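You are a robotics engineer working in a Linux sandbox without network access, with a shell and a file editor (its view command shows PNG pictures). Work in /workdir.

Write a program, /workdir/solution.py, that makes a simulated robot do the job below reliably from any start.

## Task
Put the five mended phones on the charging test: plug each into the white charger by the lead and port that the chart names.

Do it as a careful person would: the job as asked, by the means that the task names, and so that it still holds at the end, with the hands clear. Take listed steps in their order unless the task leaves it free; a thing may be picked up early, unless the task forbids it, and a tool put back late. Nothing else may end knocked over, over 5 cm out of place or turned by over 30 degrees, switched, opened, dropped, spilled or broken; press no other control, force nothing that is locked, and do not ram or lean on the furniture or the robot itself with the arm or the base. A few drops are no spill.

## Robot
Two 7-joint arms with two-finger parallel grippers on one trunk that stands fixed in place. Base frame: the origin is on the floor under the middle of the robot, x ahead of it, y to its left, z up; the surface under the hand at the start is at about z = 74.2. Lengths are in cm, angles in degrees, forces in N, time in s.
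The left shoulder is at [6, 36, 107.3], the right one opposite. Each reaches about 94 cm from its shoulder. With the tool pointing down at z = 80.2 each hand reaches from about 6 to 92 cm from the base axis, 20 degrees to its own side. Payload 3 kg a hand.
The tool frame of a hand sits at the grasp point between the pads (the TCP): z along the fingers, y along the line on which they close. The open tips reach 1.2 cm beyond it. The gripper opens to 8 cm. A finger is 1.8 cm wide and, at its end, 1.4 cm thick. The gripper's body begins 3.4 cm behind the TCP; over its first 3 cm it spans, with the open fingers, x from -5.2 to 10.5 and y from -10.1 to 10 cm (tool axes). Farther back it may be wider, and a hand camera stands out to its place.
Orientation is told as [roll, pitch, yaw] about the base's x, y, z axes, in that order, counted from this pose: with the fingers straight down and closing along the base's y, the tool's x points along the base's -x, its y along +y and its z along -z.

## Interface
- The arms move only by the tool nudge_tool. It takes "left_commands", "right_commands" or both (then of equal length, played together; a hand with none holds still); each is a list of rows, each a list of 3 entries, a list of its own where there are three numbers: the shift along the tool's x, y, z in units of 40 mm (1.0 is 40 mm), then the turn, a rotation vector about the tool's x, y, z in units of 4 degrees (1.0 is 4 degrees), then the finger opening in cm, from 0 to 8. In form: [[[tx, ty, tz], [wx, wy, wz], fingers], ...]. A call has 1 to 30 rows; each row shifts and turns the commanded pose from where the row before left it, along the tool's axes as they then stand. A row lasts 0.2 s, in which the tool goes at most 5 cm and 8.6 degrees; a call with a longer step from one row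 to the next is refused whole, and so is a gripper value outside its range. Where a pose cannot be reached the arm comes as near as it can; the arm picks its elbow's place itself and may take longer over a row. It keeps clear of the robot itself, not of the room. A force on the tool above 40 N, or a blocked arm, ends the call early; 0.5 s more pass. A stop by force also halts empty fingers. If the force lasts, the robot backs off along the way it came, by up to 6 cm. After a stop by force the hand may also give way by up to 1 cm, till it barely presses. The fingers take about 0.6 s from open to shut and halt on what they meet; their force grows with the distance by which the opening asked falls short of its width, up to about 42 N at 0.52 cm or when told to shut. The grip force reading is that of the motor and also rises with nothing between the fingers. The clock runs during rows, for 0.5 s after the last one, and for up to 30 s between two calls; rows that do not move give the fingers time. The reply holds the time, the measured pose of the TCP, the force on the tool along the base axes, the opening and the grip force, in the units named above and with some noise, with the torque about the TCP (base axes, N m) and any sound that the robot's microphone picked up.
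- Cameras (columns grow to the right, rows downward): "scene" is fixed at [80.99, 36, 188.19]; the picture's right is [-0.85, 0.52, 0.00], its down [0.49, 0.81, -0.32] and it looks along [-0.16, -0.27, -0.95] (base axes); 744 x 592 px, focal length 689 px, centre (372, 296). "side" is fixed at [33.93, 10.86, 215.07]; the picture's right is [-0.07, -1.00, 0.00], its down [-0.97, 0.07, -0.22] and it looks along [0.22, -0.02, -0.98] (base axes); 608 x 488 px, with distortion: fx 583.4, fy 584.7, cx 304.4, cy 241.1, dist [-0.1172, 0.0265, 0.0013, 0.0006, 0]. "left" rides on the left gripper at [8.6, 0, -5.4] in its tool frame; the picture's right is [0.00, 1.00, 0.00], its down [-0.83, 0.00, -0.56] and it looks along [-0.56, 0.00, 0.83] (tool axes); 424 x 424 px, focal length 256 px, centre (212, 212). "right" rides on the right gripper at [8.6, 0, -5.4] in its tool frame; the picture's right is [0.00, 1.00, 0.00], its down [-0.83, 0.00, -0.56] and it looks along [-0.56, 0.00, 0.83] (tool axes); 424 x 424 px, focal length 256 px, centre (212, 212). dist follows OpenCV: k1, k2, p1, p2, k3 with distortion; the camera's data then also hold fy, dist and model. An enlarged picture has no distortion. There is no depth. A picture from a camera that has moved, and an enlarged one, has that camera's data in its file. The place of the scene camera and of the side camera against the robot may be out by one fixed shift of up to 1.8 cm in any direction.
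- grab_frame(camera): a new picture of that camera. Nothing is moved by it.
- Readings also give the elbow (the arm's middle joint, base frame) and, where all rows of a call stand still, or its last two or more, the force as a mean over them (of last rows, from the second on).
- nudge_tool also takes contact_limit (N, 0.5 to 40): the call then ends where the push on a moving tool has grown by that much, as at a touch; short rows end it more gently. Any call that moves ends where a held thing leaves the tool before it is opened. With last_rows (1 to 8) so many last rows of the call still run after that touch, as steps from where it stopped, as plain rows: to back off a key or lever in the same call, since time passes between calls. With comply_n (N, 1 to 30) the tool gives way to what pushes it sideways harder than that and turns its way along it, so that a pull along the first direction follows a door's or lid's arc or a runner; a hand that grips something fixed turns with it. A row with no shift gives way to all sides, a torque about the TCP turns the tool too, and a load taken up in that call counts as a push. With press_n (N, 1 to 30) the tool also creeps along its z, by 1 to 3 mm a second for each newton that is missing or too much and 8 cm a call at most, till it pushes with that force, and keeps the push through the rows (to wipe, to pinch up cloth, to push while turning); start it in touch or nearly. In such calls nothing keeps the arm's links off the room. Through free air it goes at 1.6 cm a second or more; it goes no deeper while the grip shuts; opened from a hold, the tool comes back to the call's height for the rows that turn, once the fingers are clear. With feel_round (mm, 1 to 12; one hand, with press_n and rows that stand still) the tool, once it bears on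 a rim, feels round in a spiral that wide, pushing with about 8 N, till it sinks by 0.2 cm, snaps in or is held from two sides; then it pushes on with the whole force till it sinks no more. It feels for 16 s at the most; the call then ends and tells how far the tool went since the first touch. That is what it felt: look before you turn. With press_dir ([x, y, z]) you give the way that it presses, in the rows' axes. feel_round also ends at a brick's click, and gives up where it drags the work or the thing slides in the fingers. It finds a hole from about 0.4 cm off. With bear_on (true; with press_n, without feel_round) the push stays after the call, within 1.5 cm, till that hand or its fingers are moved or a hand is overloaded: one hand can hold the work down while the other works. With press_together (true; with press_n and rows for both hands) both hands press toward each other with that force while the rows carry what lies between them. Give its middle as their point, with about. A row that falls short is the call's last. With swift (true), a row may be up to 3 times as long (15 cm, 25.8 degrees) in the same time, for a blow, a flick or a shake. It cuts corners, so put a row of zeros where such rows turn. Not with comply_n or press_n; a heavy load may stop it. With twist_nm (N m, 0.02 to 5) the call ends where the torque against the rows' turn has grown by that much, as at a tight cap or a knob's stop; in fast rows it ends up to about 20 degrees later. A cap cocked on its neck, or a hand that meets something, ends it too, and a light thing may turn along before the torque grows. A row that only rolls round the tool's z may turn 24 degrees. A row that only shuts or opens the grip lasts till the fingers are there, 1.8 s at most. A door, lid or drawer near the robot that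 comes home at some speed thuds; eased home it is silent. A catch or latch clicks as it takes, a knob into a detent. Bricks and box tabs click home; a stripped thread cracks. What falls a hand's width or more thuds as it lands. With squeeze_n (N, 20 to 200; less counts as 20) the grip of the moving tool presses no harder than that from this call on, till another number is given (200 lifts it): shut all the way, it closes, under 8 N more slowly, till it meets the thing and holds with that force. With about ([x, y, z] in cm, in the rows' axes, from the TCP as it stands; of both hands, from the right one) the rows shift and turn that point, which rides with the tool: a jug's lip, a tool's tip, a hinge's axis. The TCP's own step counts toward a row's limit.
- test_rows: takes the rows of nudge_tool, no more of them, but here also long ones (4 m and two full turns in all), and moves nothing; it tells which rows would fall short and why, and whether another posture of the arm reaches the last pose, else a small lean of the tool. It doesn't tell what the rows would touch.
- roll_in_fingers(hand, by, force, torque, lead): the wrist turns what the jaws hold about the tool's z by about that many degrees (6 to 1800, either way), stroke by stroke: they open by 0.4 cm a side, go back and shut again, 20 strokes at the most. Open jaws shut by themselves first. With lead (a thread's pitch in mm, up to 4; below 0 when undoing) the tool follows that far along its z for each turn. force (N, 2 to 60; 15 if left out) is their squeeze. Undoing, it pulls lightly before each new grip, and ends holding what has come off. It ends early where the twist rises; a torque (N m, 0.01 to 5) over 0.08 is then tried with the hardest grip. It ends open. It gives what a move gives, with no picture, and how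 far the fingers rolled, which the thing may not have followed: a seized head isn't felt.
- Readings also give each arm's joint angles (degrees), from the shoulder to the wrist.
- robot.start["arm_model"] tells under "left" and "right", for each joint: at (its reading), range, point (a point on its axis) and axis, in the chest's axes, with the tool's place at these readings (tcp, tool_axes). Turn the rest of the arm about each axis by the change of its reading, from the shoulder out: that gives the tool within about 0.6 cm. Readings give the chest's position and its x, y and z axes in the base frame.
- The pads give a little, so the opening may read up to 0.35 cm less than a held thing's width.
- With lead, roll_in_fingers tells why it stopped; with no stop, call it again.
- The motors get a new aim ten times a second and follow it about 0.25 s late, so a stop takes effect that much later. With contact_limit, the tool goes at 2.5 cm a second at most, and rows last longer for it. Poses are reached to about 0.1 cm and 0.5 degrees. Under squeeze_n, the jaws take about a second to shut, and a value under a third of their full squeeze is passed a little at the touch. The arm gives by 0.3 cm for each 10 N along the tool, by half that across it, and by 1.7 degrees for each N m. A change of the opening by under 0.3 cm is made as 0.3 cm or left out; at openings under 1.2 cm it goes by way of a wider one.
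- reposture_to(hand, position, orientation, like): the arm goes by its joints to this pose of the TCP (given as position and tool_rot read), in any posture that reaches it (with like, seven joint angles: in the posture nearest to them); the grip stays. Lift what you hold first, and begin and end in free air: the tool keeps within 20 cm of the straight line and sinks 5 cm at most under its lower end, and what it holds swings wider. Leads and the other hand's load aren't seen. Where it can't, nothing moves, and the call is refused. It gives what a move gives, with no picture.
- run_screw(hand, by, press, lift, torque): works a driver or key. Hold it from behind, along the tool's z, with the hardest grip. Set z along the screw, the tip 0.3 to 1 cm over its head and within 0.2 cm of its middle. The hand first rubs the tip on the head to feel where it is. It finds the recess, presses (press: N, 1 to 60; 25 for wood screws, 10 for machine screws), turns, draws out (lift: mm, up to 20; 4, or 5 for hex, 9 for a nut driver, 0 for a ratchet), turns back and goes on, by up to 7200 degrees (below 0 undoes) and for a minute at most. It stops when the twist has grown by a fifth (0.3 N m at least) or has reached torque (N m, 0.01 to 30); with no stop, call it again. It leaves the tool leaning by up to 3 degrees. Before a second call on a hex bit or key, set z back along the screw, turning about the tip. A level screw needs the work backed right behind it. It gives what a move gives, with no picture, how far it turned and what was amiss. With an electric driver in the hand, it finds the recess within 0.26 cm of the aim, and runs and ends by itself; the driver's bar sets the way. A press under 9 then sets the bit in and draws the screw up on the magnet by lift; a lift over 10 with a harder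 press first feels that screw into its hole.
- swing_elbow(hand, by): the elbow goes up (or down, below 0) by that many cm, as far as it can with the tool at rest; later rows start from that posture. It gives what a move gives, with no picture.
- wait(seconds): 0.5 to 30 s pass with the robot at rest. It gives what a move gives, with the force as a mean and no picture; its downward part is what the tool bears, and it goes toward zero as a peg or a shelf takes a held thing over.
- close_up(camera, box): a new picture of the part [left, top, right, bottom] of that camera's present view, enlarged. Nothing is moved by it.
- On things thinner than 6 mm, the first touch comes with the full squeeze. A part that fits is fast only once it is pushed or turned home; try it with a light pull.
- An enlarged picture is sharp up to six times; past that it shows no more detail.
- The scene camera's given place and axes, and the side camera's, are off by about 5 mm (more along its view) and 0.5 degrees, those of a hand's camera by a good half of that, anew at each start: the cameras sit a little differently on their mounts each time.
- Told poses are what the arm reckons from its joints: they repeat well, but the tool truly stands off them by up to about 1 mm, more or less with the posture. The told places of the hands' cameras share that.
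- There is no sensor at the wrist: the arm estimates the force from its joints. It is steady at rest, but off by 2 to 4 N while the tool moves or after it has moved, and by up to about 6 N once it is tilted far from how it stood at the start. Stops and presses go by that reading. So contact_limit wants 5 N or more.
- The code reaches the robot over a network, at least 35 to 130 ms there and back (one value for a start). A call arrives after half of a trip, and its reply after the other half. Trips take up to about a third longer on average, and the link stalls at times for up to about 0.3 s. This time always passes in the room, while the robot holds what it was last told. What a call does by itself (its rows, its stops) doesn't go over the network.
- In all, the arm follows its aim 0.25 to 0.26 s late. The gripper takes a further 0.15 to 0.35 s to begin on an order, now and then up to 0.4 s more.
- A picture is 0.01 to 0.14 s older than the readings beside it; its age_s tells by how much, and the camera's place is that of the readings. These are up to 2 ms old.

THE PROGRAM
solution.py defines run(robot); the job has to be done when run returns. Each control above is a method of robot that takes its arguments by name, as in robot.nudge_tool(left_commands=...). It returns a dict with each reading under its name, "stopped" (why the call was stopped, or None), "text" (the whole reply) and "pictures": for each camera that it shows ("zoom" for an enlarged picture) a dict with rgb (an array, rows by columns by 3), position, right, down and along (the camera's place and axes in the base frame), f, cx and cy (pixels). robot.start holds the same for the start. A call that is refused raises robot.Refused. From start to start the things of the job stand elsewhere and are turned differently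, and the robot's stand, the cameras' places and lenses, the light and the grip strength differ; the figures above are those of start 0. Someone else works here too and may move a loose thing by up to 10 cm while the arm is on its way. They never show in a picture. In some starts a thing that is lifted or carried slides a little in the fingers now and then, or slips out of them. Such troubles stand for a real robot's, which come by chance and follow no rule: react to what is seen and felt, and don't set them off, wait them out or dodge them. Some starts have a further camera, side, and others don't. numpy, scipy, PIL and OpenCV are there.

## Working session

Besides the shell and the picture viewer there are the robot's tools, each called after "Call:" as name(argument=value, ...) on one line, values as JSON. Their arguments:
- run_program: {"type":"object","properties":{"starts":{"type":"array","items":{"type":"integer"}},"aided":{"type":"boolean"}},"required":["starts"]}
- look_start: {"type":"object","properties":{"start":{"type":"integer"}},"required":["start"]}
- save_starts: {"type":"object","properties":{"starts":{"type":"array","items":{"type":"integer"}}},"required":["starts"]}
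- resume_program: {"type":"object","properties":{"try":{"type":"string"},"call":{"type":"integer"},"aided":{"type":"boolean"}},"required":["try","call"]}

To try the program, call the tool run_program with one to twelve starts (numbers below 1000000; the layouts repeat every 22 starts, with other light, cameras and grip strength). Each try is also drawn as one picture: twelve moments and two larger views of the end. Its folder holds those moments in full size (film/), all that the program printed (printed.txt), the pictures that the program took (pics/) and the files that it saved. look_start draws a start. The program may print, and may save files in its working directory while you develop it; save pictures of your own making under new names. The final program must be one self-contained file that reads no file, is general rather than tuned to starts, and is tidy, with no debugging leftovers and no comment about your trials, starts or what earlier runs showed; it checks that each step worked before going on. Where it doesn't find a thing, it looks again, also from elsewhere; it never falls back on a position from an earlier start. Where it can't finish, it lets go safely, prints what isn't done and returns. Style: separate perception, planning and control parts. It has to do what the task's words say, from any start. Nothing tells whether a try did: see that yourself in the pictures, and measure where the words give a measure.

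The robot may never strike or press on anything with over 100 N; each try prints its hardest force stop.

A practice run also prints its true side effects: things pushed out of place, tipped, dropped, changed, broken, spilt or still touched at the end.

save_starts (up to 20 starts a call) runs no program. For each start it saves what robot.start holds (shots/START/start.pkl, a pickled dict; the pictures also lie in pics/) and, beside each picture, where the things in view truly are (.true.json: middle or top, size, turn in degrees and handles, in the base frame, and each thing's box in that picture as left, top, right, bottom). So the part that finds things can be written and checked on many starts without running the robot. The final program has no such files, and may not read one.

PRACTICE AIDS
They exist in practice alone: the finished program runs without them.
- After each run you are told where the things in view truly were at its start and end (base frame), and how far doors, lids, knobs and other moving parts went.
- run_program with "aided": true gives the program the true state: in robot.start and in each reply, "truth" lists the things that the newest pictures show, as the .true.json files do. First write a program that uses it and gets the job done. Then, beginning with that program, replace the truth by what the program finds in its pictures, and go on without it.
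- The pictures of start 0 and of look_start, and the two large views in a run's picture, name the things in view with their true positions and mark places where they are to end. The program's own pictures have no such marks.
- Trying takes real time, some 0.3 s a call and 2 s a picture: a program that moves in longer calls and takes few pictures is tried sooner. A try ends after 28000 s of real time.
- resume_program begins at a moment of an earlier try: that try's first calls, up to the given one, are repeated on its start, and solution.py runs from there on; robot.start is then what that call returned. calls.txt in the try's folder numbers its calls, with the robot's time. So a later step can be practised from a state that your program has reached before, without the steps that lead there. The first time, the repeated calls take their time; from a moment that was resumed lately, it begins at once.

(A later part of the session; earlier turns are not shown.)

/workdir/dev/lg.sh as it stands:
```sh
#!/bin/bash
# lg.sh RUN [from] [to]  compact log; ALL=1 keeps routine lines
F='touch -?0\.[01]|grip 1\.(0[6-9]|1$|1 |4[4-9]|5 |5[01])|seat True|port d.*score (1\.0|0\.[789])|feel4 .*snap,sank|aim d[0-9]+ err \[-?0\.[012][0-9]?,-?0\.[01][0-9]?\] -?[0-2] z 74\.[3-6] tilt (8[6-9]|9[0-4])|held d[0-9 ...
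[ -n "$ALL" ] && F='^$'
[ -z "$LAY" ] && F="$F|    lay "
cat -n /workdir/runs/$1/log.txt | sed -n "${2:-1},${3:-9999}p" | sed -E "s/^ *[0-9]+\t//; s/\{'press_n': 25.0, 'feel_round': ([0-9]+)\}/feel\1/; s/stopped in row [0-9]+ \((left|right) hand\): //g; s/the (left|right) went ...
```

```bash
cd /workdir; dev/lg.sh 020_start25 | grep -v -E "swing|grip 0" | head -150
```

```text
30 ORDERS [66.11,-1.22] -0.31 [-0.02,0,0,0,-0.1] [(green,0,[5.6,3.8]),(red,1,[5.6,-3.5]),(yellow,2,[5.6,7.4]),(white,3,[5.6,-7.1]),(blue,4,[5.6,0.2])] cam [[0.01,0.25,-0.14],[0.05,-0.08,0.02]]
42 SCENE d001 gL(6,22,-117) gS(2,20,-114) rL(28,4,-69) rS(24,5,-69) yL(13,15,71) yS(9,14,73) wL(24,-11,52|0.89) wS(21,-13,54) bL(12,-8,101) bS(8,-7,101)
42 STEP yellow large right cost 10.49 at [13.39,15.25] pth 0 0 71 goal ([14,1.5],0) way [([35,-15],74),([31,-2],44)]
77 SCENE d003 gL(6,22,-111) gS(2,20,-113) rL(28,4,-68) rS(24,5,-69) yL(14,1,8) yS(34,-19,-102) wL(24,-11,52|0.88) wS(21,-13,54) bL(12,-8,101) bS(8,-7,102)
77 STEP yellow large right cost 2.66 at [13.82,1.17] pth -15 0 8  way [([32,-10],48),([23,0],38)]
79   aim d004 err [0.01,-0.03] 0 z 74.7 tilt 82
99   held d006 [0.03,0.08] up -7.5 score 0.98 true [-0.06,0.08] up -7
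116 SCENE d007 gL(6,22,-116) gS(2,20,-113) rL(25,5,-57|0.89) rS(-) !true [23.5  5.5] z74.3 t90 yS(30,-10,-109) wL(24,-11,52|0.88) wS(21,-13,53) bL(12,-8,102) bS(8,-7,101)
116 STEP blue large right cost 19.21 at [12.37,-7.62] pth 0 0 102 goal ([15.5,-1.5],0) way [([37,-13],73),([33,0],33)]
150 SCENE d009 gL(6,22,-116) gS(2,20,-112) rL(25,5,-58|0.89) rS(-) !true [23.5  5.5] z74.3 t90 yS(30,-10,-109) wL(24,-11,52|0.88) wS(21,-13,53) bL(15,-2,0) bS(36,-17,-101)
150 STEP blue large right cost 3.8 at [15.44,-1.68] pth -15 0 0  way [([13,-27],100),([15,-14],85)]
152   aim d010 err [-0.04,-0.03] 0 z 74.7 tilt 82
172   held d012 [0.09,0.1] up -7.5 score 0.98 true [0.06,0.1] up -7
191 SCENE d013 gL(6,22,-116) gS(2,20,-113) rL(25,5,-56|0.89) rS(-) !true [23.5  5.5] z74.3 t90 yS(30,-10,-109) wL(24,-11,51) wS(21,-14,50) bS(14,-23,-38)
191 STEP red large right cost 30.4 cord 6 at [29.32,11.33] pth -15 0 -52 goal ([24,15],0) 
217 SCENE d015 gL(6,22,-116) gS(2,20,-113) rL(16,15,8) rS(23,5,-86) yS(30,-9,-115) wL(24,-11,51) wS(21,-13,50) bS(14,-23,-39)
217 STEP red large right cost 14.89 at [15.59,15.34] pth -15 0 8  way [([35,4],-43),([25,-5],-18)]
257 SCENE d019 gL(6,22,-117) gS(2,20,-111) rS(35,8,105) yS(26,-7,-100) wL(24,-11,51) wS(21,-13,50) bS(14,-23,-38)
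257 STEP white large right cost 30.91 cord 2 at [26.82,-13.98] pth -15 0 52 goal ([20,16.5],0) 
284 SCENE d021 gL(6,22,-117) gS(2,20,-116) rS(35,8,105) yS(26,-7,-100) wL(16,16,15) wS(19,-7,-69) bS(13,-23,-59)
284 STEP white large right cost 5.89 at [15.62,16.36] pth -15 0 15  way [([33,-6],35),([22,2],0)]
324 SCENE d025 gL(6,22,-116) gS(2,20,-112) rS(35,8,105) yS(26,-7,-98) wS(35,-11,-135) bS(13,-23,-60)
324 STEP green large left cost 31.52 cord 2 at [3.99,25.93] pth -15 0 -113 goal ([20,18],0) 
351 SCENE d027 gL(16,18,5) gS(12,20,-19) rS(35,8,105) yS(26,-7,-98) wS(35,-11,-135|0.89) bS(13,-23,-59)
351 STEP green large left cost 26.71 at [15.69,18.17] pth -15 0 5  way [([27,17],-80),([25,4],-40)]
362    . l {contact_limit: 8.0} [44.1,16.39,114.04] [0.1,-14.9,-40.7] F [1,-0.2,0.6] 1.48 [the left forearm leant on something,up to 18 N,the arm was blocked (forearm on something outside); ]
362 TROUBLE a move was stopped: the arm was blocked (forearm on something outside); 
363    . l {contact_limit: 8.0} [47.11,16.69,100.01] [0.1,-14.8,-17.9] F [0,-0.4,3.1] 1.48 [the left forearm leant on something,up to 6 N]
380 SCENE d029 gL(15,18,24) gS(23,27,63) rS(35,8,106) yS(26,-7,-98) wS(35,-11,-135|0.89) bS(13,-23,-59)
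380 STEP green large left cost 33.05 at [15.36,18.16] pth -15 0 24  way [([27,17],-80),([25,4],-40)]
382   aim d030 err [0.09,-0.1] 0 z 74.7 tilt 84
391    . l {contact_limit: 8.0} [44.59,16.39,114.08] [0,-14.9,-28.7] F [0.6,-1.3,0.8] 1.5 [the left forearm leant on something,up to 12 N,the arm was blocked (forearm on something outside); ]
391 TROUBLE a move was stopped: the arm was blocked (forearm on something outside); 
392    . l {contact_limit: 8.0} [47.44,16.66,100.09] [-0.2,-14.9,-1.5] F [0.7,-0.5,1.6] 1.5 [the left forearm leant on something,up to 8 N]
409 SCENE d031 gL(15,18,45) gS(25,24,80) rS(35,8,105) yS(26,-7,-99) wS(35,-11,-135|0.89) bS(13,-23,-58)
409 STEP green large left cost 29.51 cord 2 at [18.32,15.24] pth -15 0 45 goal ([20,22.5],0) 
435 SCENE d033 gL(16,23,17) gS(23,34,58) rS(35,8,105) yS(26,-7,-98) wS(35,-11,-135|0.89) bS(13,-23,-59)
435 STEP green large left cost 24.05 at [15.62,22.94] pth -15 0 17  way [([27,17],-80),([25,4],-40)]
437   aim d034 err [0.06,-0.1] 0 z 74.7 tilt 81
446    . l {contact_limit: 8.0} [45.67,19.19,114.05] [0.1,-14.8,-20.5] F [1.8,-1.1,1.5] 1.5 [the left forearm leant on something,up to 13 N,the arm was blocked (forearm on something outside); ]
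446 TROUBLE a move was stopped: the arm was blocked (forearm on something outside); 
464 SCENE d035 gL(15,23,40) gS(24,29,70) rS(35,8,105) yS(26,-7,-99) wS(35,-11,-135) bS(13,-23,-59)
464 STEP green large left cost 36.69 cord 2 at [18.69,20.16] pth -15 0 40 goal ([20,18],0) 
490 SCENE d037 gL(15,18,17) gS(24,29,60) rS(35,8,105) yS(26,-7,-98) wS(35,-11,-135|0.89) bS(13,-23,-59)
490 STEP green large left cost 39.78 cord 2 at [19.51,17.15] pth -15 0 17 goal ([20,22.5],0) 
516 SCENE d039 gL(16,23,18) gS(23,33,56) rS(35,8,105) yS(26,-7,-98) wS(35,-11,-135|0.87) bS(13,-23,-59)
516 STEP green large left cost 39.05 at [15.63,22.75] pth -15 0 18  way [([27,17],-80),([25,4],-40)]
518   aim d040 err [0.07,-0.13] 0 z 74.7 tilt 80
527    . l {contact_limit: 8.0} [45.06,18.92,113.77] [0.5,-14.8,-25.3] F [2.4,1.1,0.8] 1.5 [the left forearm leant on something,up to 62 N,hardest press of base,trunk or arm so far: 61 N,the arm was blocked (fo
527 TROUBLE a move was stopped: the arm was blocked (forearm on something outside); 
528    . l {contact_limit: 8.0} [47.62,20.11,99.7] [0,-14.9,-1.5] F [1.7,-1,2.2] 1.5 [hardest press of base,trunk or arm so far: 61 N]
529    . l {contact_limit: 8.0} [50.31,21.36,85.05] [0,-14.8,22] F [1.7,-1.2,1.1] 1.5 [hardest press of base,trunk or arm so far: 61 N]
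530    . l {contact_limit: 8.0} [50.27,21.41,76.03] [0.1,-14.7,22.1] F [0.4,-0.3,0.8] 1.5 [hardest press of base,trunk or arm so far: 61 N]
531    . l {} [50.26,21.41,76.04] [0.1,-14.7,22.1] F [0.3,-0.4,0.9] 2.2 [hardest press of base,trunk or arm so far: 61 N]
532    . l {} [50.16,21.36,85.56] [0.1,-14.7,22.1] F [1.3,-0.4,0.8] 2.2 [hardest press of base,trunk or arm so far: 61 N]
533    . l {} [50.17,21.36,94.49] [-0.1,-14.8,22] F [1.5,-1.7,-0.1] 2.2 [hardest press of base,trunk or arm so far: 61 N]
535    . l {} [46.6,-1.12,111.19] [0,22,-0.3] F [0.2,-1.7,0.7] 0 [hardest press of base,trunk or arm so far: 61 N]
545 SCENE d041 gL(15,23,42) gS(24,29,75) rS(35,8,105) yS(26,-7,-98) wS(35,-11,-135) bS(13,-23,-58)
545 STEP green large left cost 42.72 cord 2 at [18.49,20.05] pth -15 0 45 goal ([20,18],0) 
546    . l {} [48.87,20.14,85.59] [-0.2,0,45.1] F [1.3,-1.5,0.5] 1.41 [hardest press of base,trunk or arm so far: 61 N]
548    . l {} [47.74,18.49,78.63] [0,-15,42.5] F [0.5,-0.5,0.8] 1.41 [hardest press of base,trunk or arm so far: 61 N]
549    . l {contact_limit: 10} [47.75,18.58,76.49] [0.1,-15,41.9] F [1.1,-0.3,0.6] 1.41 [hardest press of base,trunk or arm so far: 61 N]
550    . l {contact_limit: 7} [47.69,18.56,75.61] [0.1,-15,42] F [1,0.2,2.5] 1.39 [hardest press of base,trunk or arm so far: 61 N,the force on the tool passed its limit at 40 N (the readings are from after the
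551    . l {} [47.69,18.56,75.61] [0.1,-15,42] F [1.5,-0.1,1.2] 1.41 [hardest press of base,trunk or arm so far: 61 N]
552    . l {} [47.69,18.56,75.61] [0.1,-15,42] F [1.3,-0.1,0.4] 0.17 [hardest press of base,trunk or arm so far: 61 N]
553    . l {contact_limit: 8.0} [47.68,18.56,84.11] [0.1,-15,42] F [1.2,-1.6,-0.7] 0.17 [hardest press of base,trunk or arm so far: 61 N]
554    . l {contact_limit: 8.0} [48.23,16.93,84.14] [-0.4,-15.3,-0.1] F [0.6,0.5,2.2] 0.17 [hardest press of base,trunk or arm so far: 61 N]
555    . l {contact_limit: 8.0} [46.13,16.96,76.14] [0.3,-15,-0.7] F [1,-0.8,0.5] 0.17 [hardest press of base,trunk or arm so far: 61 N]
556    . l {contact_limit: 8.0} [46.18,16.81,75.71] [-0.2,-14.8,0] F [2.7,-0.8,0.5] 0.17 [hardest press of base,trunk or arm so far: 61 N]
557    . l {} [46.18,16.81,75.71] [-0.2,-14.8,0] F [2.8,-0.8,0.4] 1.39 [hardest press of base,trunk or arm so far: 61 N]
558    . l {} [46.19,16.86,78.73] [-0.2,-14.8,0] F [1.6,0,1.6] 1.39 [hardest press of base,trunk or arm so far: 61 N]
559    . l {} [46.18,16.77,94.53] [0.4,-14.8,-0.2] F [0,-0.5,-0.4] 2.38 [hardest press of base,trunk or arm so far: 61 N]
561    . l {} [46.57,-1.15,111.15] [0.2,22.1,-0.2] F [0.4,-1.4,0.1] 0 [hardest press of base,trunk or arm so far: 61 N]
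571 SCENE d043 gL(16,18,17) gS(24,29,62) rS(35,8,105) yS(26,-7,-99) wS(35,-11,-135|0.88) bS(13,-23,-58)
571 STEP green large left cost 45.79 cord 2 at [19.67,17.07] pth -15 0 19 goal ([20,22.5],0) 
572    . l {} [48.21,16.44,85.59] [-0.5,-0.1,18.6] F [1.8,-1.3,0.9] 1.41 [hardest press of base,trunk or arm so far: 61 N]
574    . l {} [46.35,15.49,78.58] [0.1,-14.7,15.7] F [1.4,-1.2,0.8] 1.41 [hardest press of base,trunk or arm so far: 61 N]
575    . l {contact_limit: 10} [46.42,15.46,76.49] [0.2,-15.1,15.4] F [1.5,-0.9,0.2] 1.41 [hardest press of base,trunk or arm so far: 61 N]
576    . l {contact_limit: 7} [46.41,15.48,75.61] [0.2,-15.1,15.4] F [1.4,-0.4,1.7] 1.41 [hardest press of base,trunk or arm so far: 61 N,contact; ]
577    . l {} [46.41,15.48,75.6] [0.2,-15.1,15.4] F [1.5,-0.5,1.6] 1.41 [hardest press of base,trunk or arm so far: 61 N]
578    . l {} [46.41,15.47,75.62] [-0.2,-14.8,15.5] F [1.8,-0.6,0.3] 0.13 [hardest press of base,trunk or arm so far: 61 N]
579    . l {contact_limit: 8.0} [46.36,15.5,84.12] [0.2,-15.2,15.3] F [1.3,-0.8,-0.2] 0.13 [hardest press of base,trunk or arm so far: 61 N]
580    . l {contact_limit: 8.0} [48.26,21.33,84.06] [-0.3,-15,-0.2] F [0.8,-1.1,-0.4] 0.13 [hardest press of base,trunk or arm so far: 61 N]
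581    . l {contact_limit: 8.0} [46.14,21.36,76.14] [0.1,-15.2,-0.2] F [1.4,-1.2,1.6] 0.13 [hardest press of base,trunk or arm so far: 61 N]
582    . l {contact_limit: 8.0} [46.21,21.33,75.69] [0.2,-15.2,-0.2] F [1.9,-1.6,0.2] 0.13 [hardest press of base,trunk or arm so far: 61 N]
583    . l {} [46.19,21.34,75.66] [0,-14.7,-0.2] F [1,-1.3,1.9] 1.44 [hardest press of base,trunk or arm so far: 61 N]
584    . l {} [46.22,21.47,78.72] [0.1,-14.7,-0.2] F [1.1,-0.1,-0.2] 1.44 [hardest press of base,trunk or arm so far: 61 N]
585    . l {} [46.13,21.44,94.48] [0,-14.7,-0.3] F [0.5,-1.2,0.9] 2.43 [hardest press of base,trunk or arm so far: 61 N]
587    . l {} [46.56,-1.12,111.21] [0,21.9,-0.2] F [0.4,-1.7,0.1] 0 [hardest press of base,trunk or arm so far: 61 N]
597 SCENE d045 gL(16,23,16) gS(23,34,57) rS(35,8,105) yS(26,-7,-99) wS(35,-11,-135|0.89) bS(13,-23,-59)
597 STEP green large left cost 48.57 cord 2 at [19.75,21.64] pth -15 0 20 goal ([20,18],0) 
598    . l {} [48.14,21.08,85.56] [0.1,0.2,19.7] F [0.7,-1.7,0.2] 1.41 [hardest press of base,trunk or arm so far: 61 N]
600    . l {} [46.32,19.93,78.58] [0.1,-15.2,17] F [1.4,-0.4,2.1] 1.41 [hardest press of base,trunk or arm so far: 61 N]
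601    . l {contact_limit: 10} [46.39,20.07,76.52] [-0.3,-14.8,17.2] F [1,-1.4,1.1] 1.41 [hardest press of base,trunk or arm so far: 61 N]
602    . l {contact_limit: 7} [46.37,19.91,75.61] [0.2,-14.8,17.1] F [-1.4,-1.3,2.8] 1.41 [hardest press of base,trunk or arm so far: 61 N,contact; ]
603    . l {} [46.39,19.89,75.61] [0.2,-14.8,17.1] F [0.5,-1.1,1.4] 1.41 [hardest press of base,trunk or arm so far: 61 N]
604    . l {} [46.37,19.91,75.61] [-0.2,-15.2,17.2] F [1,-1.4,0.2] 0.15 [hardest press of base,trunk or arm so far: 61 N]
605    . l {contact_limit: 8.0} [46.38,19.95,84.14] [0.2,-14.9,17.1] F [1.5,-1.3,-0.6] 0.15 [hardest press of base,trunk or arm so far: 61 N]
606    . l {contact_limit: 8.0} [48.14,16.82,84.07] [0,-15.5,-0.2] F [2,0.4,-0.3] 0.15 [hardest press of base,trunk or arm so far: 61 N]
607    . l {contact_limit: 8.0} [46.23,16.84,76.22] [0.3,-14.5,-0.7] F [0.6,-2.6,0.1] 0.15 [hardest press of base,trunk or arm so far: 61 N]
608    . l {contact_limit: 8.0} [46.22,16.85,75.65] [-0.4,-14.7,-0.1] F [0.5,-0.2,1.9] 0.15 [hardest press of base,trunk or arm so far: 61 N]
609    . l {} [46.23,16.87,75.68] [-0.6,-15.2,0] F [1.4,-1.4,0.4] 1.37 [hardest press of base,trunk or arm so far: 61 N]
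610    . l {} [46.25,16.87,78.63] [0.3,-15,-0.2] F [0.9,-0.9,-0.5] 1.37 [hardest press of base,trunk or arm so far: 61 N]
611    . l {} [46.19,16.84,94.48] [0.2,-15,-0.2] F [2.5,-2,0.9] 2.36 [hardest press of base,trunk or arm so far: 61 N]
613    . l {} [46.59,-1.13,111.19] [0.2,22,-0.2] F [1.3,-2.5,0.5] 0 [hardest press of base,trunk or arm so far: 61 N]
623 SCENE d047 gL(15,18,0) gS(23,33,63) rS(35,8,105) yS(26,-7,-99) wS(35,-11,-135|0.88) bS(13,-23,-59)
623 STEP green large left cost 51.7 cord 2 at [19.68,18.19] pth -15 0 3 goal ([20,22.5],0) 
624    . l {} [48.22,17.14,85.6] [-0.2,0,3.1] F [0.4,-2,2.1] 1.41 [hardest press of base,trunk or arm so far: 61 N]
626    . l {} [46.2,16.57,78.58] [0.1,-15,3.3] F [0.2,-0.7,0] 1.41 [hardest press of base,trunk or arm so far: 61 N]
627    . l {contact_limit: 10} [46.34,16.6,76.48] [0.2,-15,3.3] F [0.9,-0.3,1] 1.41 [hardest press of base,trunk or arm so far: 61 N]
628    . l {contact_limit: 7} [46.28,16.61,75.61] [-0.2,-14.8,2.9] F [1,-2.2,2.3] 1.41 [hardest press of base,trunk or arm so far: 61 N,contact; ]
629    . l {} [46.29,16.6,75.61] [-0.3,-14.8,2.9] F [1.1,-2.2,2.3] 1.41 [hardest press of base,trunk or arm so far: 61 N]
630    . l {} [46.28,16.6,75.6] [0.2,-15,2.8] F [1.1,-0.8,0.8] 0.13 [hardest press of base,trunk or arm so far: 61 N]
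631    . l {contact_limit: 8.0} [46.27,16.69,84.13] [-0.2,-14.8,2.9] F [0.6,0.3,1.1] 0.13 [hardest press of base,trunk or arm so far: 61 N]
632    . l {contact_limit: 8.0} [48.26,21.38,84.06] [-0.2,-15.2,0] F [0.3,-2.3,0.3] 0.13 [hardest press of base,trunk or arm so far: 61 N]
633    . l {contact_limit: 8.0} [46.16,21.4,76.18] [0.3,-15,-0.6] F [1.2,-1.4,1.3] 0.13 [hardest press of base,trunk or arm so far: 61 N]
634    . l {contact_limit: 8.0} [46.22,21.34,75.65] [0.3,-15,-0.6] F [0.6,-0.3,0.9] 0.13 [hardest press of base,trunk or arm so far: 61 N]
635    . l {} [46.22,21.35,75.65] [-0.2,-14.8,-0.4] F [1.1,-0.9,1.4] 1.44 [hardest press of base,trunk or arm so far: 61 N]
636    . l {} [46.2,21.35,78.71] [0.3,-15,-0.6] F [1.4,0.3,-0.2] 1.44 [hardest press of base,trunk or arm so far: 61 N]
637    . l {} [46.11,21.4,94.42] [-0.2,-15.1,-0.4] F [1.3,-1.3,1.4] 2.43 [hardest press of base,trunk or arm so far: 61 N]
639    . l {} [46.6,-1.15,111.25] [0.2,21.9,-0.2] F [1.5,-1.7,0] 0 [hardest press of base,trunk or arm so far: 61 N]
649 SCENE d049 gL(16,23,14) gS(23,34,56) rS(35,8,105) yS(26,-7,-99) wS(35,-11,-135|0.89) bS(13,-23,-59)
649 STEP green large left cost 54.05 at [15.57,22.76] pth -15 0 14  way [([27,17],-80),([25,4],-40)]
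650    . l {} [52.12,22.03,85.41] [-0.1,0.1,14] F [1.3,-1.9,0.9] 2.39 [hardest press of base,trunk or arm so far: 61 N]
651   aim d050 err [0,-0.11] 0 z 74.7 tilt 79
652    . l {} [50.28,21.24,78.64] [-0.1,-14.9,19.9] F [0.4,-0.8,0.6] 2.39 [hardest press of base,trunk or arm so far: 61 N]
653    . l {contact_limit: 10} [50.3,21.32,76.49] [-0.1,-14.9,19.9] F [1.9,-1.5,0.9] 2.39 [hardest press of base,trunk or arm so far: 61 N]
654    . l {contact_limit: 7} [50.26,21.31,75.6] [0.1,-15.1,20.2] F [1.6,-0.1,0.9] 2.39 [hardest press of base,trunk or arm so far: 61 N,contact; ]
655    . l {} [50.24,21.31,75.69] [0.1,-15.1,20.2] F [0.7,0.2,0.3] 2.39 [hardest press of base,trunk or arm so far: 61 N]
656    . l {} [50.24,21.31,75.68] [0.1,-15.1,20.2] F [0.6,0.4,0.5] 1.52 [hardest press of base,trunk or arm so far: 61 N]
656   grip 1.52 39.1
657    . l {contact_limit: 8.0} [50.13,21.31,102.57] [0.1,-15.1,20.2] F [0.7,-0.3,-0.1] 1.5 [hardest press of base,trunk or arm so far: 61 N]
658    . l {contact_limit: 8.0} [50.08,21.33,114.08] [0.1,-15.1,20.2] F [0.9,-0.1,0.7] 1.5 [hardest press of base,trunk or arm so far: 61 N]
660    . l {contact_limit: 8.0} [46.01,19.33,114.05] [-0.2,-15.3,-16.6] F [0.6,-0.3,0.9] 1.5 [the left forearm leant on something,up to 30 N,hardest press of base,trunk or arm so far: 61 N,the arm was blocked (
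660 TROUBLE a move was stopped: the arm was blocked (forearm on something outside); 
661    . l {contact_limit: 8.0} [47.73,20.18,99.24] [0.1,-15.3,-2.3] F [1.6,-0.8,2.3] 1.5 [the left forearm leant on something,up to 11 N,hardest press of base,trunk or arm so far: 61 N]
662    . l {contact_limit: 8.0} [49.39,21,84.49] [0.2,-15.2,11.8] F [0.5,-1.5,2.2] 1.5 [hardest press of base,trunk or arm so far: 61 N]
663    . l {contact_limit: 8.0} [50.33,21.49,76.1] [0,-15.1,20.2] F [1.6,-1.1,-0.2] 1.5 [hardest press of base,trunk or arm so far: 61 N]
664    . l {} [50.33,21.48,76.1] [0,-15.1,20.2] F [1.7,-1,-0.1] 2.2 [hardest press of base,trunk or arm so far: 61 N]
665    . l {} [50.24,21.42,85.5] [0,-15.1,20.2] F [1.3,-1.6,0.1] 2.2 [hardest press of base,trunk or arm so far: 61 N]
666    . l {} [50.22,21.38,94.54] [0,-15.1,20.2] F [1.8,-0.9,0.2] 2.2 [hardest press of base,trunk or arm so far: 61 N]
668    . l {} [46.59,-1.1,111.23] [-0.2,21.8,-0.4] F [1.4,-2.6,0.6] 0 [hardest press of base,trunk or arm so far: 61 N]
678 SCENE d051 gL(15,23,37) gS(23,30,63) rS(35,8,105) yS(26,-7,-99) wS(35,-11,-135|0.89) bS(13,-23,-59)
678 STEP green large left cost 54.68 cord 2 at [18.61,20.36] pth -15 0 39 goal ([20,18],0) 
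679    . l {} [48.82,20.4,85.66] [0.1,0.1,38.7] F [1.4,-2.4,1.5] 1.41 [hardest press of base,trunk or arm so far: 61 N]
681    . l {} [47.62,18.74,78.54] [0,-15.1,35.4] F [0.7,-0.5,0] 1.41 [hardest press of base,trunk or arm so far: 61 N]
682    . l {contact_limit: 10} [47.58,18.75,76.47] [0,-15.1,35.4] F [0.8,-1.5,2.1] 1.41 [hardest press of base,trunk or arm so far: 61 N]
683    . l {contact_limit: 7} [47.55,18.73,75.62] [0,-15.1,35.9] F [-0.6,0.4,1.1] 1.41 [hardest press of base,trunk or arm so far: 61 N,contact; ]
684    . l {} [47.55,18.72,75.62] [0,-15.1,35.9] F [-0.5,0.2,0.7] 1.41 [hardest press of base,trunk or arm so far: 61 N]
685    . l {} [47.55,18.73,75.62] [0,-15.1,35.9] F [-0.1,0.4,0.5] 0.21 [hardest press of base,trunk or arm so far: 61 N]
```

```bash
cd /workdir; cat dev/wrap.py
```

```text
# ---- dev wrapper
import pickle as _pk, time as _tm, traceback as _tb
_LOG=open('log.txt','w'); _N=[0]; _T={}; _JOB=[None]; _CALL=[0]
_NAMES={'green':131,'red':1,'yellow':49,'blue':-137}
def _nm(c):
    c=chroma(c)
    return 'white' if abs(c)<.2 else min(_NAMES,key=lambda n:abs(wrap(np.degrees(np.angle(c))-_NAMES[n])))
def _log(*a):
    j=_JOB[0]; _LOG.write(f"[{_CALL[0]} {j.arms.state['t'] if j else 0:.0f}s] "+' '.join(str(np.round(x,2).tolist()) if isinstance(x,(np.ndarray,np.floating,float)) else str(x) for x in a)+'\n'); _LOG.flush()
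def _pack(v):
    k=max(float(v.rgb.max()),1e-3)
    return dict(png=cv2.imencode('.png',np.round(np.clip(v.rgb/k,0,1)*255).astype(np.uint8),[cv2.IMWRITE_PNG_COMPRESSION,1])[1],k=k,position=v.position,axes=v.axes,focal=v.focal,centre=v.centre)
def _dump(tag,views,**k):
    _N[0]+=1; j=_JOB[0]
    st=j.station and dict(origin=j.station.origin,heading=j.station.heading,phones=[(p.front,p.colour) for p in j.station.phones])
    _pk.dump(dict(k,views=[_pack(v) for v in views],truth=dict(_T),station=st,hand=j.arms.hand,state={a:b for a,b in j.arms.state.items() if a not in('pictures','truth')},call=_CALL[0],
        leads=[(l.colour,l.phone,l.socket,{q.name:p for q,p in l.plugged.items()}) for l in j.leads]),open(f'd{_N[0]:03d}_{tag}.pkl','wb'))
    return f'd{_N[0]:03d}'
def _true(name,kind,near=0):
    for n,t in _T.items():
        if name in n and 'plug' in n and ('large' in n)==(kind is LARGE) and t['_call']>=_CALL[0]-1:
            h=t['yaw']+90
            if near is not None and abs(wrap(h-near))>100: h+=180
            return np.array(t['centre'])-lift(kind.metal/2*heading_vector(h),0),h,t['tilt']
class _Robot:
    def __init__(s,r): s.r=r; s.start=r.start; s.Refused=r.Refused
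    def __getattr__(s,n):
        f=getattr(s.r,n)
        def g(**k):
            r=f(**k); _CALL[0]+=1
            for t in r.get('truth') or []: _T[t['name']]=dict(t,_call=_CALL[0])
            if n=='nudge_tool':
                h=_JOB[0].arms.hand
                ex=[l[:230] for l in r['text'].split('\n') if not l.startswith(('left_','right_','t:','chest')) and 'joints allow' not in l and l.strip() and not l.startswith('stops so far')]
                ex=[l.replace('the commanded pose is now the measured one','').replace("the commanded pose now lies on the row's line, as far along as the tool got",'').replace('the force on the tool changed by as much as was asked','contact').replace('it sank and bears again, or is held from two sides','sank').replace('tool went since the first touch','went') for l in ex]
                if k.get('contact_limit')==7 and len(ex)==1 and 'contact' in ex[0]: ex=[]
                o={a:b for a,b in k.items() if 'commands' not in a and a!='press_dir'}
                if ex or 'press_n' in o: _log('   .',h[0],o,r[h+'_position'],r[h+'_tool_rot'],'F',r[h+'_force'],r[h+'_opening'],ex)
            return r
        return g
_T0=Tinted.__init__
def _ti(s,view,colour): _T0(s,view,colour); s.name=_nm(colour); s.colour=colour
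Tinted.__init__=_ti
_S0=Scene.__init__
def _sc(s,view,station,leads):
    t=_tm.process_time(); _S0(s,view,station,leads)
    o=[]
    for l in leads:
        for k in KINDS:
            if k in l.plugged: continue
            p=s.plugs.get((l,k)); tr=[t for n,t in _T.items() if _nm(l.colour) in n and 'plug' in n and ('large' in n)==(k is LARGE) and t['_call']>=_CALL[0]-10]
            e=''
            if p and tr:
                d=np.linalg.norm(p.ahead(k.metal/2)-tr[0]['centre'][:2]); a=abs(wrap(2*(p.heading-tr[0]['yaw']-90)))/2
                if d>.7 or a>10: e=f' !ERR {d:.1f} {a:.0f}'
            if not p and tr: e=f" !true {station.local(tr[0]['centre']).round(1)} z{tr[0]['centre'][2]} t{tr[0]['tilt']}"
            o.append(f"{_nm(l.colour)[0]}{k.name[0].upper()}"+(f"({station.local(p.xy)[0]:.0f},{station.local(p.xy)[1]:.0f},{p.heading:.0f}|{p.score:.2f})" if p else '(-)')+e)
    _log('SCENE',_dump('scene',[view]),' '.join(o),f'cpu{_tm.process_time()-t:.1f}')
Scene.__init__=_sc
_C0=Job.carry_out; _STEP=[None]
def _co(s,step):
    _STEP[0]=step
    _log('STEP',_nm(step.lead.colour),step.kind.name,step.hand,'cost',float(step.cost),'cord',step.by_cord,'at',s.station.local(step.xy),'pitch/turn/head',step.grip.pitch,step.grip.turn,round(wrap(step.heading)),'goal',step.goal and (s.station.local(step.goal.position).round(1).tolist(),round(wrap(step.goal.yaw-step.grip.turn))),'way',[(s.station.local(p.position).round().tolist(),round(wrap(p.yaw-step.grip.turn))) for p in step.way])
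    try: _C0(s,step)
    except Trouble as e: _log('TROUBLE',e); raise
Job.carry_out=_co
_A0=Job.aim
def _aim(s,step):
    c0=s.eyes.close; V=[]
    s.eyes.close=lambda *a:(V.append(c0(*a)),V[-1])[1]
    try: g=_A0(s,step)
    finally:
        del s.eyes.close
        if V: d=_dump('aim',V,colour=step.lead.colour,kind=step.kind.name,xy=step.xy,heading=step.heading,by_cord=step.by_cord)
    t=_true(_nm(step.lead.colour),step.kind,step.heading)
    if t and not step.by_cord:
        t=(t[0],t[1],t[2]); q=step.grip.pose(t[0][:2],t[1]); _log('  aim',d,'err',((g.position-q.position)@tool_axes(0,t[1]+180))[:2],round(wrap(g.yaw-t[1])),'z',t[0][2],'tilt',t[2])
    else: _log('  aim',d)
    return g
Job.aim=_aim
_D0=Arms.touch_down
def _td(s,pose):
    r=_D0(s,pose); _log('  touch',float(r)); return r
Arms.touch_down=_td
_G0=Arms.grip
def _gr(s,o):
    r=_G0(s,o)
    if o==0: _log('  grip',r,s.reading('grip_force'))
    return r
Arms.grip=_gr
_P0=fit_port
def fit_port(views,kind,near,heading):
    r=_P0(views,kind,near,heading); _log('  port',_dump('port',views,kind=kind.name,near=near,heading=heading),r[0],'moved',r[0]-near,'score',r[1]); return r
_H0=fit_held_plug
def fit_held_plug(views,kind,usual,level):
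    r=_H0(views,kind,usual,level); st=_STEP[0]; t=_true(_nm(st.lead.colour),kind); p=_JOB[0].arms.pose()
    _log('  held',_dump('held',views,colour=st.lead.colour,kind=kind.name),((r[0]-usual)@level.T)[::2],'up',r[1],'score',float(r[2]),*(('true',(t[0]-p.position-p.axes@usual)[::2],'up',t[2]-90) if t else ())); return r
_F0=find_gap
def find_gap(view,station,lead,kind):
    r=_F0(view,station,lead,kind); t=_true(_nm(lead.colour),kind)
    _log('  gap',_dump('gap',[view],colour=lead.colour,kind=kind.name),_nm(lead.colour),kind.name,r and (round(float(r[1]),2),round(r[0].score,2)),*(('true',t[0]+[kind.length/2,0,0],'port',lead.plugged[kind]) if t else ())); return r
_J0=Job.__init__
def _ji(s,robot): _J0(s,robot); _JOB[0]=s
Job.__init__=_ji
_R0=Job.read_orders
def _ro(s):
    s.leads=_R0(s); _log('ORDERS',s.station.origin,s.station.heading,s.station.local([p.front for p in s.station.phones])[:,0],[(_nm(l.colour),int(l.phone),s.station.local(l.socket).round(1).tolist()) for l in s.leads],'cam',[((s.eyes.places[h]-CAMERA_PLACE)@CAMERA_AXES.T).round(2).tolist() for h in HANDS]); return s.leads
Job.read_orders=_ro
_S1=Job.seat
def _se(s,kind,seated,search):
    r=_S1(s,kind,seated,search); _log('  seat',r,'off',s.arms.pose().position-seated.position); return r
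Job.seat=_se
_L0=Job.let_go
_TR=[0]
def _lg(s):
    _L0(s); _TR[0]+=1
    if _TR[0]==6: _log('DEV ABORT'); raise Trouble('dev abort')
Job.let_go=_lg
_PH=Job.push_home
def _ph(s,lead,plug): _log('PUSH_HOME',_nm(lead.colour),plug.kind.name); _PH(s,lead,plug)
Job.push_home=_ph
_CA=Job.carry
def _ca(s,step,*poses):
    _CA(s,step,*poses)
    if step.way:
        s.arms.robot.grab_frame(camera='scene'); t=_true(_nm(step.lead.colour),SMALL,None); p=s.arms.pose()
        if t: _log('    lay',s.station.local(p.position).round(1),round(p.position[2],1),round(p.yaw),'S',s.station.local(t[0]).round(1),t[0][2],round(wrap(t[1])),t[2])
Job.carry=_ca
_SW=Arms.swing_to
def _sw(s,target):
    t0=s.state['t']; _SW(s,target); q=s.reading('joint angles'); e=np.linalg.norm(s.pose().position-target.position)
    ex=[l[:150] for l in s.state['text'].split('\n') if not l.startswith(('left_','right_','t:','chest','stops so far')) and l.strip()]
    if abs(q[2])>12 or e>.3 or s.state['stopped'] or ex: _log('  swing',s.hand,np.round(q).tolist(),float(e),ex)
Arms.swing_to=_sw
Job.ROUNDS=30
_run0=run
def run(robot):
    t=_tm.time()
    try: _run0(_Robot(robot))
    except Exception:
        _log('CRASH',_tb.format_exc()); print(_tb.format_exc()[-700:])
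    _log('END real',round(_tm.time()-t),'cpu',round(_tm.process_time()))
```

```bash
cd /workdir; sed -i 's/^cat -n \/workdir\/runs\/\$1\/log.txt | sed -n "${2:-1},${3:-9999}p" |/cat -n \/workdir\/runs\/$1\/log.txt | sed -n "${2:-1},${3:-9999}p" | grep -v -E "\\[.hardest press[^]]*N.\\]$|swing|grip 0" |/' dev/lg.sh; tail -1 dev/lg.sh | cut -c1-200; ls runs/020_start25 | grep -v "^d0" ; sed -n 355,366p runs/020_start25/calls.txt | cut -c1-250; cat dev/elb.py; python dev/elb.py 020_start25 | sed -n 24,34p
```

```text
cat -n /workdir/runs/$1/log.txt | sed -n "${2:-1},${3:-9999}p" | grep -v -E "\[.hardest press[^]]*N.\]$|swing|grip 0" | sed -E "s/^ *[0-9]+\t//; s/\{'press_n': 25.0, 'feel_round': ([0-9]+)\}/feel\1/; 
calls.txt
film
film.png
log.txt
pics
printed.txt
solution.py
355 685.4 s nudge_tool
356 688.3 s nudge_tool
357 689.2 s nudge_tool
358 691.0 s nudge_tool
359 702.6 s nudge_tool
360 708.0 s nudge_tool
361 708.1 s grab_frame
362 711.4 s nudge_tool
363 718.0 s nudge_tool
364 724.5 s nudge_tool
365 729.1 s nudge_tool
366 730.6 s nudge_tool
import sys,glob,pickle
for f in sorted(glob.glob(f'/workdir/runs/{sys.argv[1]}/d*.pkl')):
    d=pickle.load(open(f,'rb')); s=d['state']; h=d['hand']
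    print(f.split('/')[-1][:9],d['call'],h[0],[round(x) for x in s[h+'_position']],[round(x) for x in s[h+'_tool_rot'][1:]],'elbow',[round(x) for x in s[h+'_elbow']],'q',[round(x) for x in s[h+'_joint angles']])
d024_held 307 r [54, -8, 77] [-15, 0] elbow [27, -26, 130] q [26, 31, 0, 129, -47, 9, 72]
d025_scen 324 r [47, -1, 111] [22, 0] elbow [17, -30, 138] q [19, 8, 18, 101, 11, 89, 36]
d026_aim. 327 l [62, 23, 86] [0, -113] elbow [25, 31, 133] q [17, 23, -4, 123, 3, 35, -102]
d027_scen 351 l [47, -1, 111] [22, -1] elbow [18, 29, 137] q [22, 10, 17, 98, 11, 90, 37]
d028_aim. 353 l [52, 17, 86] [0, 5] elbow [20, 31, 136] q [15, 13, 7, 138, -4, 29, 30]
d029_scen 380 l [47, -1, 111] [22, 0] elbow [17, 29, 137] q [25, 10, 14, 98, 11, 90, 37]
d030_aim. 382 l [52, 18, 86] [0, 24] elbow [21, 31, 136] q [14, 14, 7, 138, -3, 29, 48]
d031_scen 409 l [47, -1, 111] [22, 0] elbow [18, 29, 137] q [23, 10, 16, 98, 11, 90, 37]
d032_aim. 411 l [49, 15, 85] [0, 45] elbow [19, 30, 137] q [19, 11, 6, 142, -2, 26, 72]
d033_scen 435 l [47, -1, 111] [22, 0] elbow [18, 29, 137] q [22, 10, 17, 98, 11, 90, 37]
d034_aim. 437 l [52, 22, 86] [0, 17] elbow [20, 32, 137] q [12, 11, 4, 142, -2, 27, 35]
```

```bash
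cd /workdir; dev/lg.sh 020_start39 | grep -v -E "swing|grip 0|hardest" | cut -c1-200 | head -90
```

```text
31 ORDERS [80.69,13.66] -0.13 [0.02,-0.01,-0,0.02,0] [(green,0,[5,4.1]),(red,1,[5,-3.2]),(yellow,2,[5.1,7.7]),(white,3,[5,-6.8]),(blue,4,[5,0.5])] cam [[0.09,0.14,0.28],[0.32,-0.1,-0.48]]
43 SCENE d001 gL(12,15,-64) gS(9,17,-64) rL(23,16,-113) rS(19,14,-115) yL(16,-0,101) yS(12,1,100) wL(17,-18,83) wS(13,-19,83) bL(15,-12,83) bS(11,-13,84)
43 STEP yellow large left cost 15.38 at [15.86,-0.01] pth 0 180 101 goal ([15.5,4.5],0) way [([35,-9],80),([33,4],40)]
45   aim d002 err [0.03,0.08] -177 z 74.6 tilt 90
77 SCENE d003 gL(12,15,-64) gS(8,17,-62) rL(23,16,-113) rS(19,14,-115) yL(16,4,2) yS(34,-13,-94) wL(17,-18,83) wS(13,-19,83) bL(15,-12,82) bS(13,-12,96)
77 STEP yellow large left cost 3.73 at [15.63,4.48] pth -15 0 2  way [([28,-3],73),([24,10],33)]
79   aim d004 err [0.09,-0.07] 0 z 74.7 tilt 84
84   grip 1.53 27.3
99   held d006 [0.01,0.03] up -5.5 score 0.98 true [-0.11,0.08] up -5
118 SCENE d007 gL(12,15,-63) gS(9,17,-62) rL(23,16,-113) rS(19,14,-115) yS(28,-7,-99) wL(17,-18,83) wS(13,-19,83) bL(15,-12,82) bS(13,-12,95)
118 STEP red large left cost 28.51 at [23.35,15.99] pth -15 0 -113  way [([23,16],-91),([23,2],-56)]
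157 SCENE d011 gL(12,17,-22|0.86) gS(-) !true [12.1 18.1] z74.5 t90 rS(20,17,32) yS(28,-7,-100) wL(17,-18,83) wS(13,-19,83) bL(15,-12,82) bS(13,-12,96)
157 STEP white large left cost 38.14 cord 10 at [18.78,-29.96] pth -15 180 79 goal ([27.4,27],0) 
185 SCENE d013 gL(12,18,-11|0.86) gS(-) !true [12.2 19.3] z74.5 t90 rS(20,16,33) yS(28,-7,-101) wL(17,22,-37) wS(16,16,-33) bL(15,-12,82) bS(12,-12,91)
185 STEP white large left cost 20.68 at [17.09,21.84] pth -15 0 -37  way [([34,-4],25),([21,2],-5)]
227 SCENE d017 gL(12,18,-10|0.87) gS(-) !true [12.2 19.3] z74.5 t90 rS(20,16,34) yS(28,-7,-100) wS(36,-10,-145|0.89) bL(15,-12,83) bS(12,-12,91)
227 STEP blue large right cost 28.73 cord 2 at [15.55,-16.15] pth -15 0 83 goal ([20,-16.5],0) 
256 SCENE d019 gL(12,18,-11|0.87) gS(-) !true [12.2 19.3] z74.5 t90 rS(20,16,33) yS(28,-7,-101) wS(36,-10,-145) bL(15,-17,-8) bS(15,-12,28)
256 STEP blue large left cost 18.72 at [15.12,-16.58] pth -15 0 -8  way [([27,-20],65),([22,-8],50)]
258   aim d020 err [0.12,-0.12] 0 z 74.7 tilt 85
263   grip 1.53 26.6
278   held d022 [0.01,0.03] up -5 score 0.96 true [-0.07,0.07] up -4
296 SCENE d023 gL(12,18,-10|0.85) gS(-) !true [12.2 19.3] z74.5 t90 rS(20,16,33) yS(23,-7,-82) wS(36,-10,-150|0.89) bS(26,-21,-102)
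296 STEP green large left cost 41.62 cord 3 at [17.25,18.35] pth -15 0 0 goal ([21,-16.5],0) 
303 TROUBLE the fingers hold 0.36 cm,not 0.35 cm
318 SCENE d025 gL(12,19,-1) gS(13,21,19) rS(20,16,32) yS(23,-7,-82) wS(36,-10,-150|0.89) bS(26,-21,-102)
318 STEP green large left cost 47.4 cord 10 at [24.03,16.72] pth -15 0 22 goal ([28,-16.5],0) 
323   touch -0.2
345 SCENE d027 gL(17,-1,46) gS(17,-15,1) rS(21,18,83) yS(23,-7,-80) wS(36,-10,-150|0.89) bS(26,-21,-102)
345 STEP green large left cost 27.22 cord 10 at [26.7,-7.01] pth -15 0 15 goal ([26.5,-15],0) 
350   touch -0.2
371 SCENE d029 gL(15,-10,22) gS(14,-14,21) rS(21,18,83) yS(23,-7,-82) wS(36,-10,-151|0.89) bS(26,-21,-101)
371 STEP green large left cost 19.93 at [14.99,-10.32] pth -15 0 22  way [([29,17],-70),([24,4],-35)]
411 SCENE d033 gS(31,18,126) rS(21,18,83) yS(23,-7,-82) wS(36,-10,-151|0.88) bS(26,-21,-102)
411 STEP green small left cost 9.45 at [31.2,18.32] pth -15 180 126 goal ([13.9,25.8],80) 
413   aim d034 err [-0.13,0.12] -174 z 74.7 tilt 65
418   grip 1.15 27.0
437 SCENE d035 gS(11,21,84) rS(21,18,82) yS(23,-7,-82) wS(36,-10,-151|0.88) bS(26,-21,-103)
439   gap d036 yellow large (0.09,0.99) true [75.45,21.2,76.4] port [75.63,21.3,76.39]
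441   gap d037 green large (0.11,0.99) true [75.45,17.6,76.4] port [75.65,17.73,76.42]
443   gap d038 blue large (0.11,0.98) true [75.45,14,76.4] port [75.67,14.13,76.41]
445   gap d039 red large (0.11,0.99) true [75.55,10.4,76.4] port [75.69,10.51,76.36]
447   gap d040 white large (0.1,0.95) true [75.45,6.8,76.4] port [75.7,6.9,76.39]
447 STEP green small left cost 35 at [11.17,21.14] pth -15 0 84  
449   aim d041 err [0.14,0.03] -3 z 74.7 tilt 86
454   grip 1.13 27.2
463   held d043 [0.2,0.5] up -10.5 score 0.84 true [-0.16,0.25] up -1
466    . l feel4 [79.18,29.47,80.29] [-0.3,-25.3,-1.2] F [-8.4,-15.8,-0.6] 1.15 [went: [0.18,0.22,-0.25]]
467    . l feel2 [79.33,29.21,80.34] [2.4,-25.2,-1.5] F [-7.2,-2.2,1.2] 1.13 [went: [0.16,-0.25,0.06]]
467   seat False off [0.1,-0.02,-0.22]
479    . l feel6 [84.95,28.79,81.82] [0,-8.5,0.1] F [-13.2,-1.8,2.5] 1.12 [went: [5.16,-0.58,0.53],sank; ]
479   seat False off [5.42,-0.54,0.68]
480    . l {} [84.58,28.78,81.81] [0,-9,0.1] F [-2.8,-1.3,1.7] 1.12 [the force on the tool passed its limit at 40 N (the readings are from after the stop); ]
480 TROUBLE a move was stopped: the force on the tool passed its limit at 40 N (the readings are from after the stop); 
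498 SCENE d046 gS(11,21,84) rS(21,18,82) yS(23,-7,-82) wS(36,-10,-151|0.88) bS(26,-21,-102)
498 STEP green small left cost 15.08 cord 2 at [11.1,16.96] pth -15 0 82 goal ([14.8,21.2],80) 
524 SCENE d048 gS(12,24,100) rS(21,18,83) yS(23,-7,-82) wS(36,-10,-151|0.89) bS(26,-21,-103)
524 STEP blue small left cost 35 at [25.69,-21.13] pth -15 0 -103  
559 SCENE d052 gS(12,24,99) rS(21,18,82) yS(23,-7,-81) wS(36,-10,-151|0.89)
559 STEP white small left cost 1.56 at [35.86,-9.55] pth -15 0 -151  
578    . l feel4 [79.08,5.93,81.17] [-2.5,-15,1] F [-4.2,-1.5,6.4] 1.09 [went: [0.2,-0.6,-0.06]]
578   seat False off [-0.61,-0.6,-0.05]
586   held d057 [0.08,0.46] up -3.5 score 0.82 true [0.04,0.18] up 11
590    . l feel6 [79.21,6.16,80.56] [-1.3,-18.3,0.3] F [-6.4,-0.9,3.7] 1.09 [went: [0.24,-0.4,-0.08]]
590   seat False off [0.19,-0.4,-0.16]
600    . l feel6 [84.42,6.2,82.07] [0.7,-11.3,-0.2] F [-6.4,-0.7,2.1] 1.09 [left hand out of reach,approached as far as the arm can: row 5 (row 5: the arm is stretched; short by 0 cm and 0 degrees),we
600   seat False off [4.63,-0.36,0.72]
601 TROUBLE the plug does not go in
619 SCENE d060 gS(12,24,99) rS(21,18,82) yS(23,-7,-82) wS(23,-1,-74|0.58) !ERR 17.6 89
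619 STEP red small left cost 35.51 at [21.08,18.3] pth -15 0 82  
652 SCENE d064 gS(12,24,100) yS(23,-7,-81) wS(22,-9,-164|0.53) !ERR 15 1
652 STEP yellow small left cost 42.21 at [23.4,-7.15] pth -15 0 -81  
668   held d067 [-0.03,-0.2] up 0.5 score 0.99 true [0.05,-0.31] up 0
671    . l feel4 [79.27,13.97,81.04] [-3.2,-14.1,0.3] F [-4.1,0.1,3.1] 1.09 [went: [0.33,-0.13,-0.37]]
672    . l feel2 [79.32,14.02,80.96] [-0.7,-14,-0.3] F [-6.8,0.7,1.3] 1.09 [went: [0.06,0.07,-0.06]]
673    . l feel2 [79.32,14.01,80.99] [-0.5,-14.1,-0.1] F [-8.4,2.8,1.9] 1.09 [went: [0,-0.02,0.02]]
673   seat False off [-0.35,-0.1,-0.39]
681   held d069 [-0.15,0.02] up 14.5 score 0.99 true [-0.11,0.15] up 16
683    . l feel6 [80.4,14.11,81.19] [0.2,3.9,0] F [-0.5,-0.7,0.9] 1.09 [went: [0.99,-0.05,0.01],heard: snap,sank; ]
698 SCENE d070 gS(12,24,99) wS(-) !true [ 37.7 -11. ] z74.9 t54
710 SCENE d071 gS(12,24,99) wS(-) !true [ 37.7 -11. ] z74.9 t54
723 SCENE d072 gS(-) !true [12.3 24. ] z74.9 t73 wS(38,-11,-156|0.64)
736 SCENE d073 gS(12,24,107) wS(37,-11,-178|0.56) !ERR 0 13
736 STEP white small left cost 9.76 at [37.33,-11.04] pth -15 0 -178  
738   aim d074 err [0.15,0.17] 8 z 74.9 tilt 54
743   grip 1.13 26.7
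752   port d075 [81.9,6.07,80.07] moved [1.25,-0.11,0.02] score 0.38
759   port d076 [82.01,6.61,80.49] moved [1.35,0.43,0.44] score 0.50
763    . l feel4 [85.14,6.68,82.07] [1.2,-13,-0.3] F [-0.3,-0.1,0.6] 1.13 [left hand out of reach,approached as far as the arm can: row 5 (row 5: the arm is stretched; short by 0 cm and 0 degrees),wen
763   seat False off [4.71,0.07,0.47]
```

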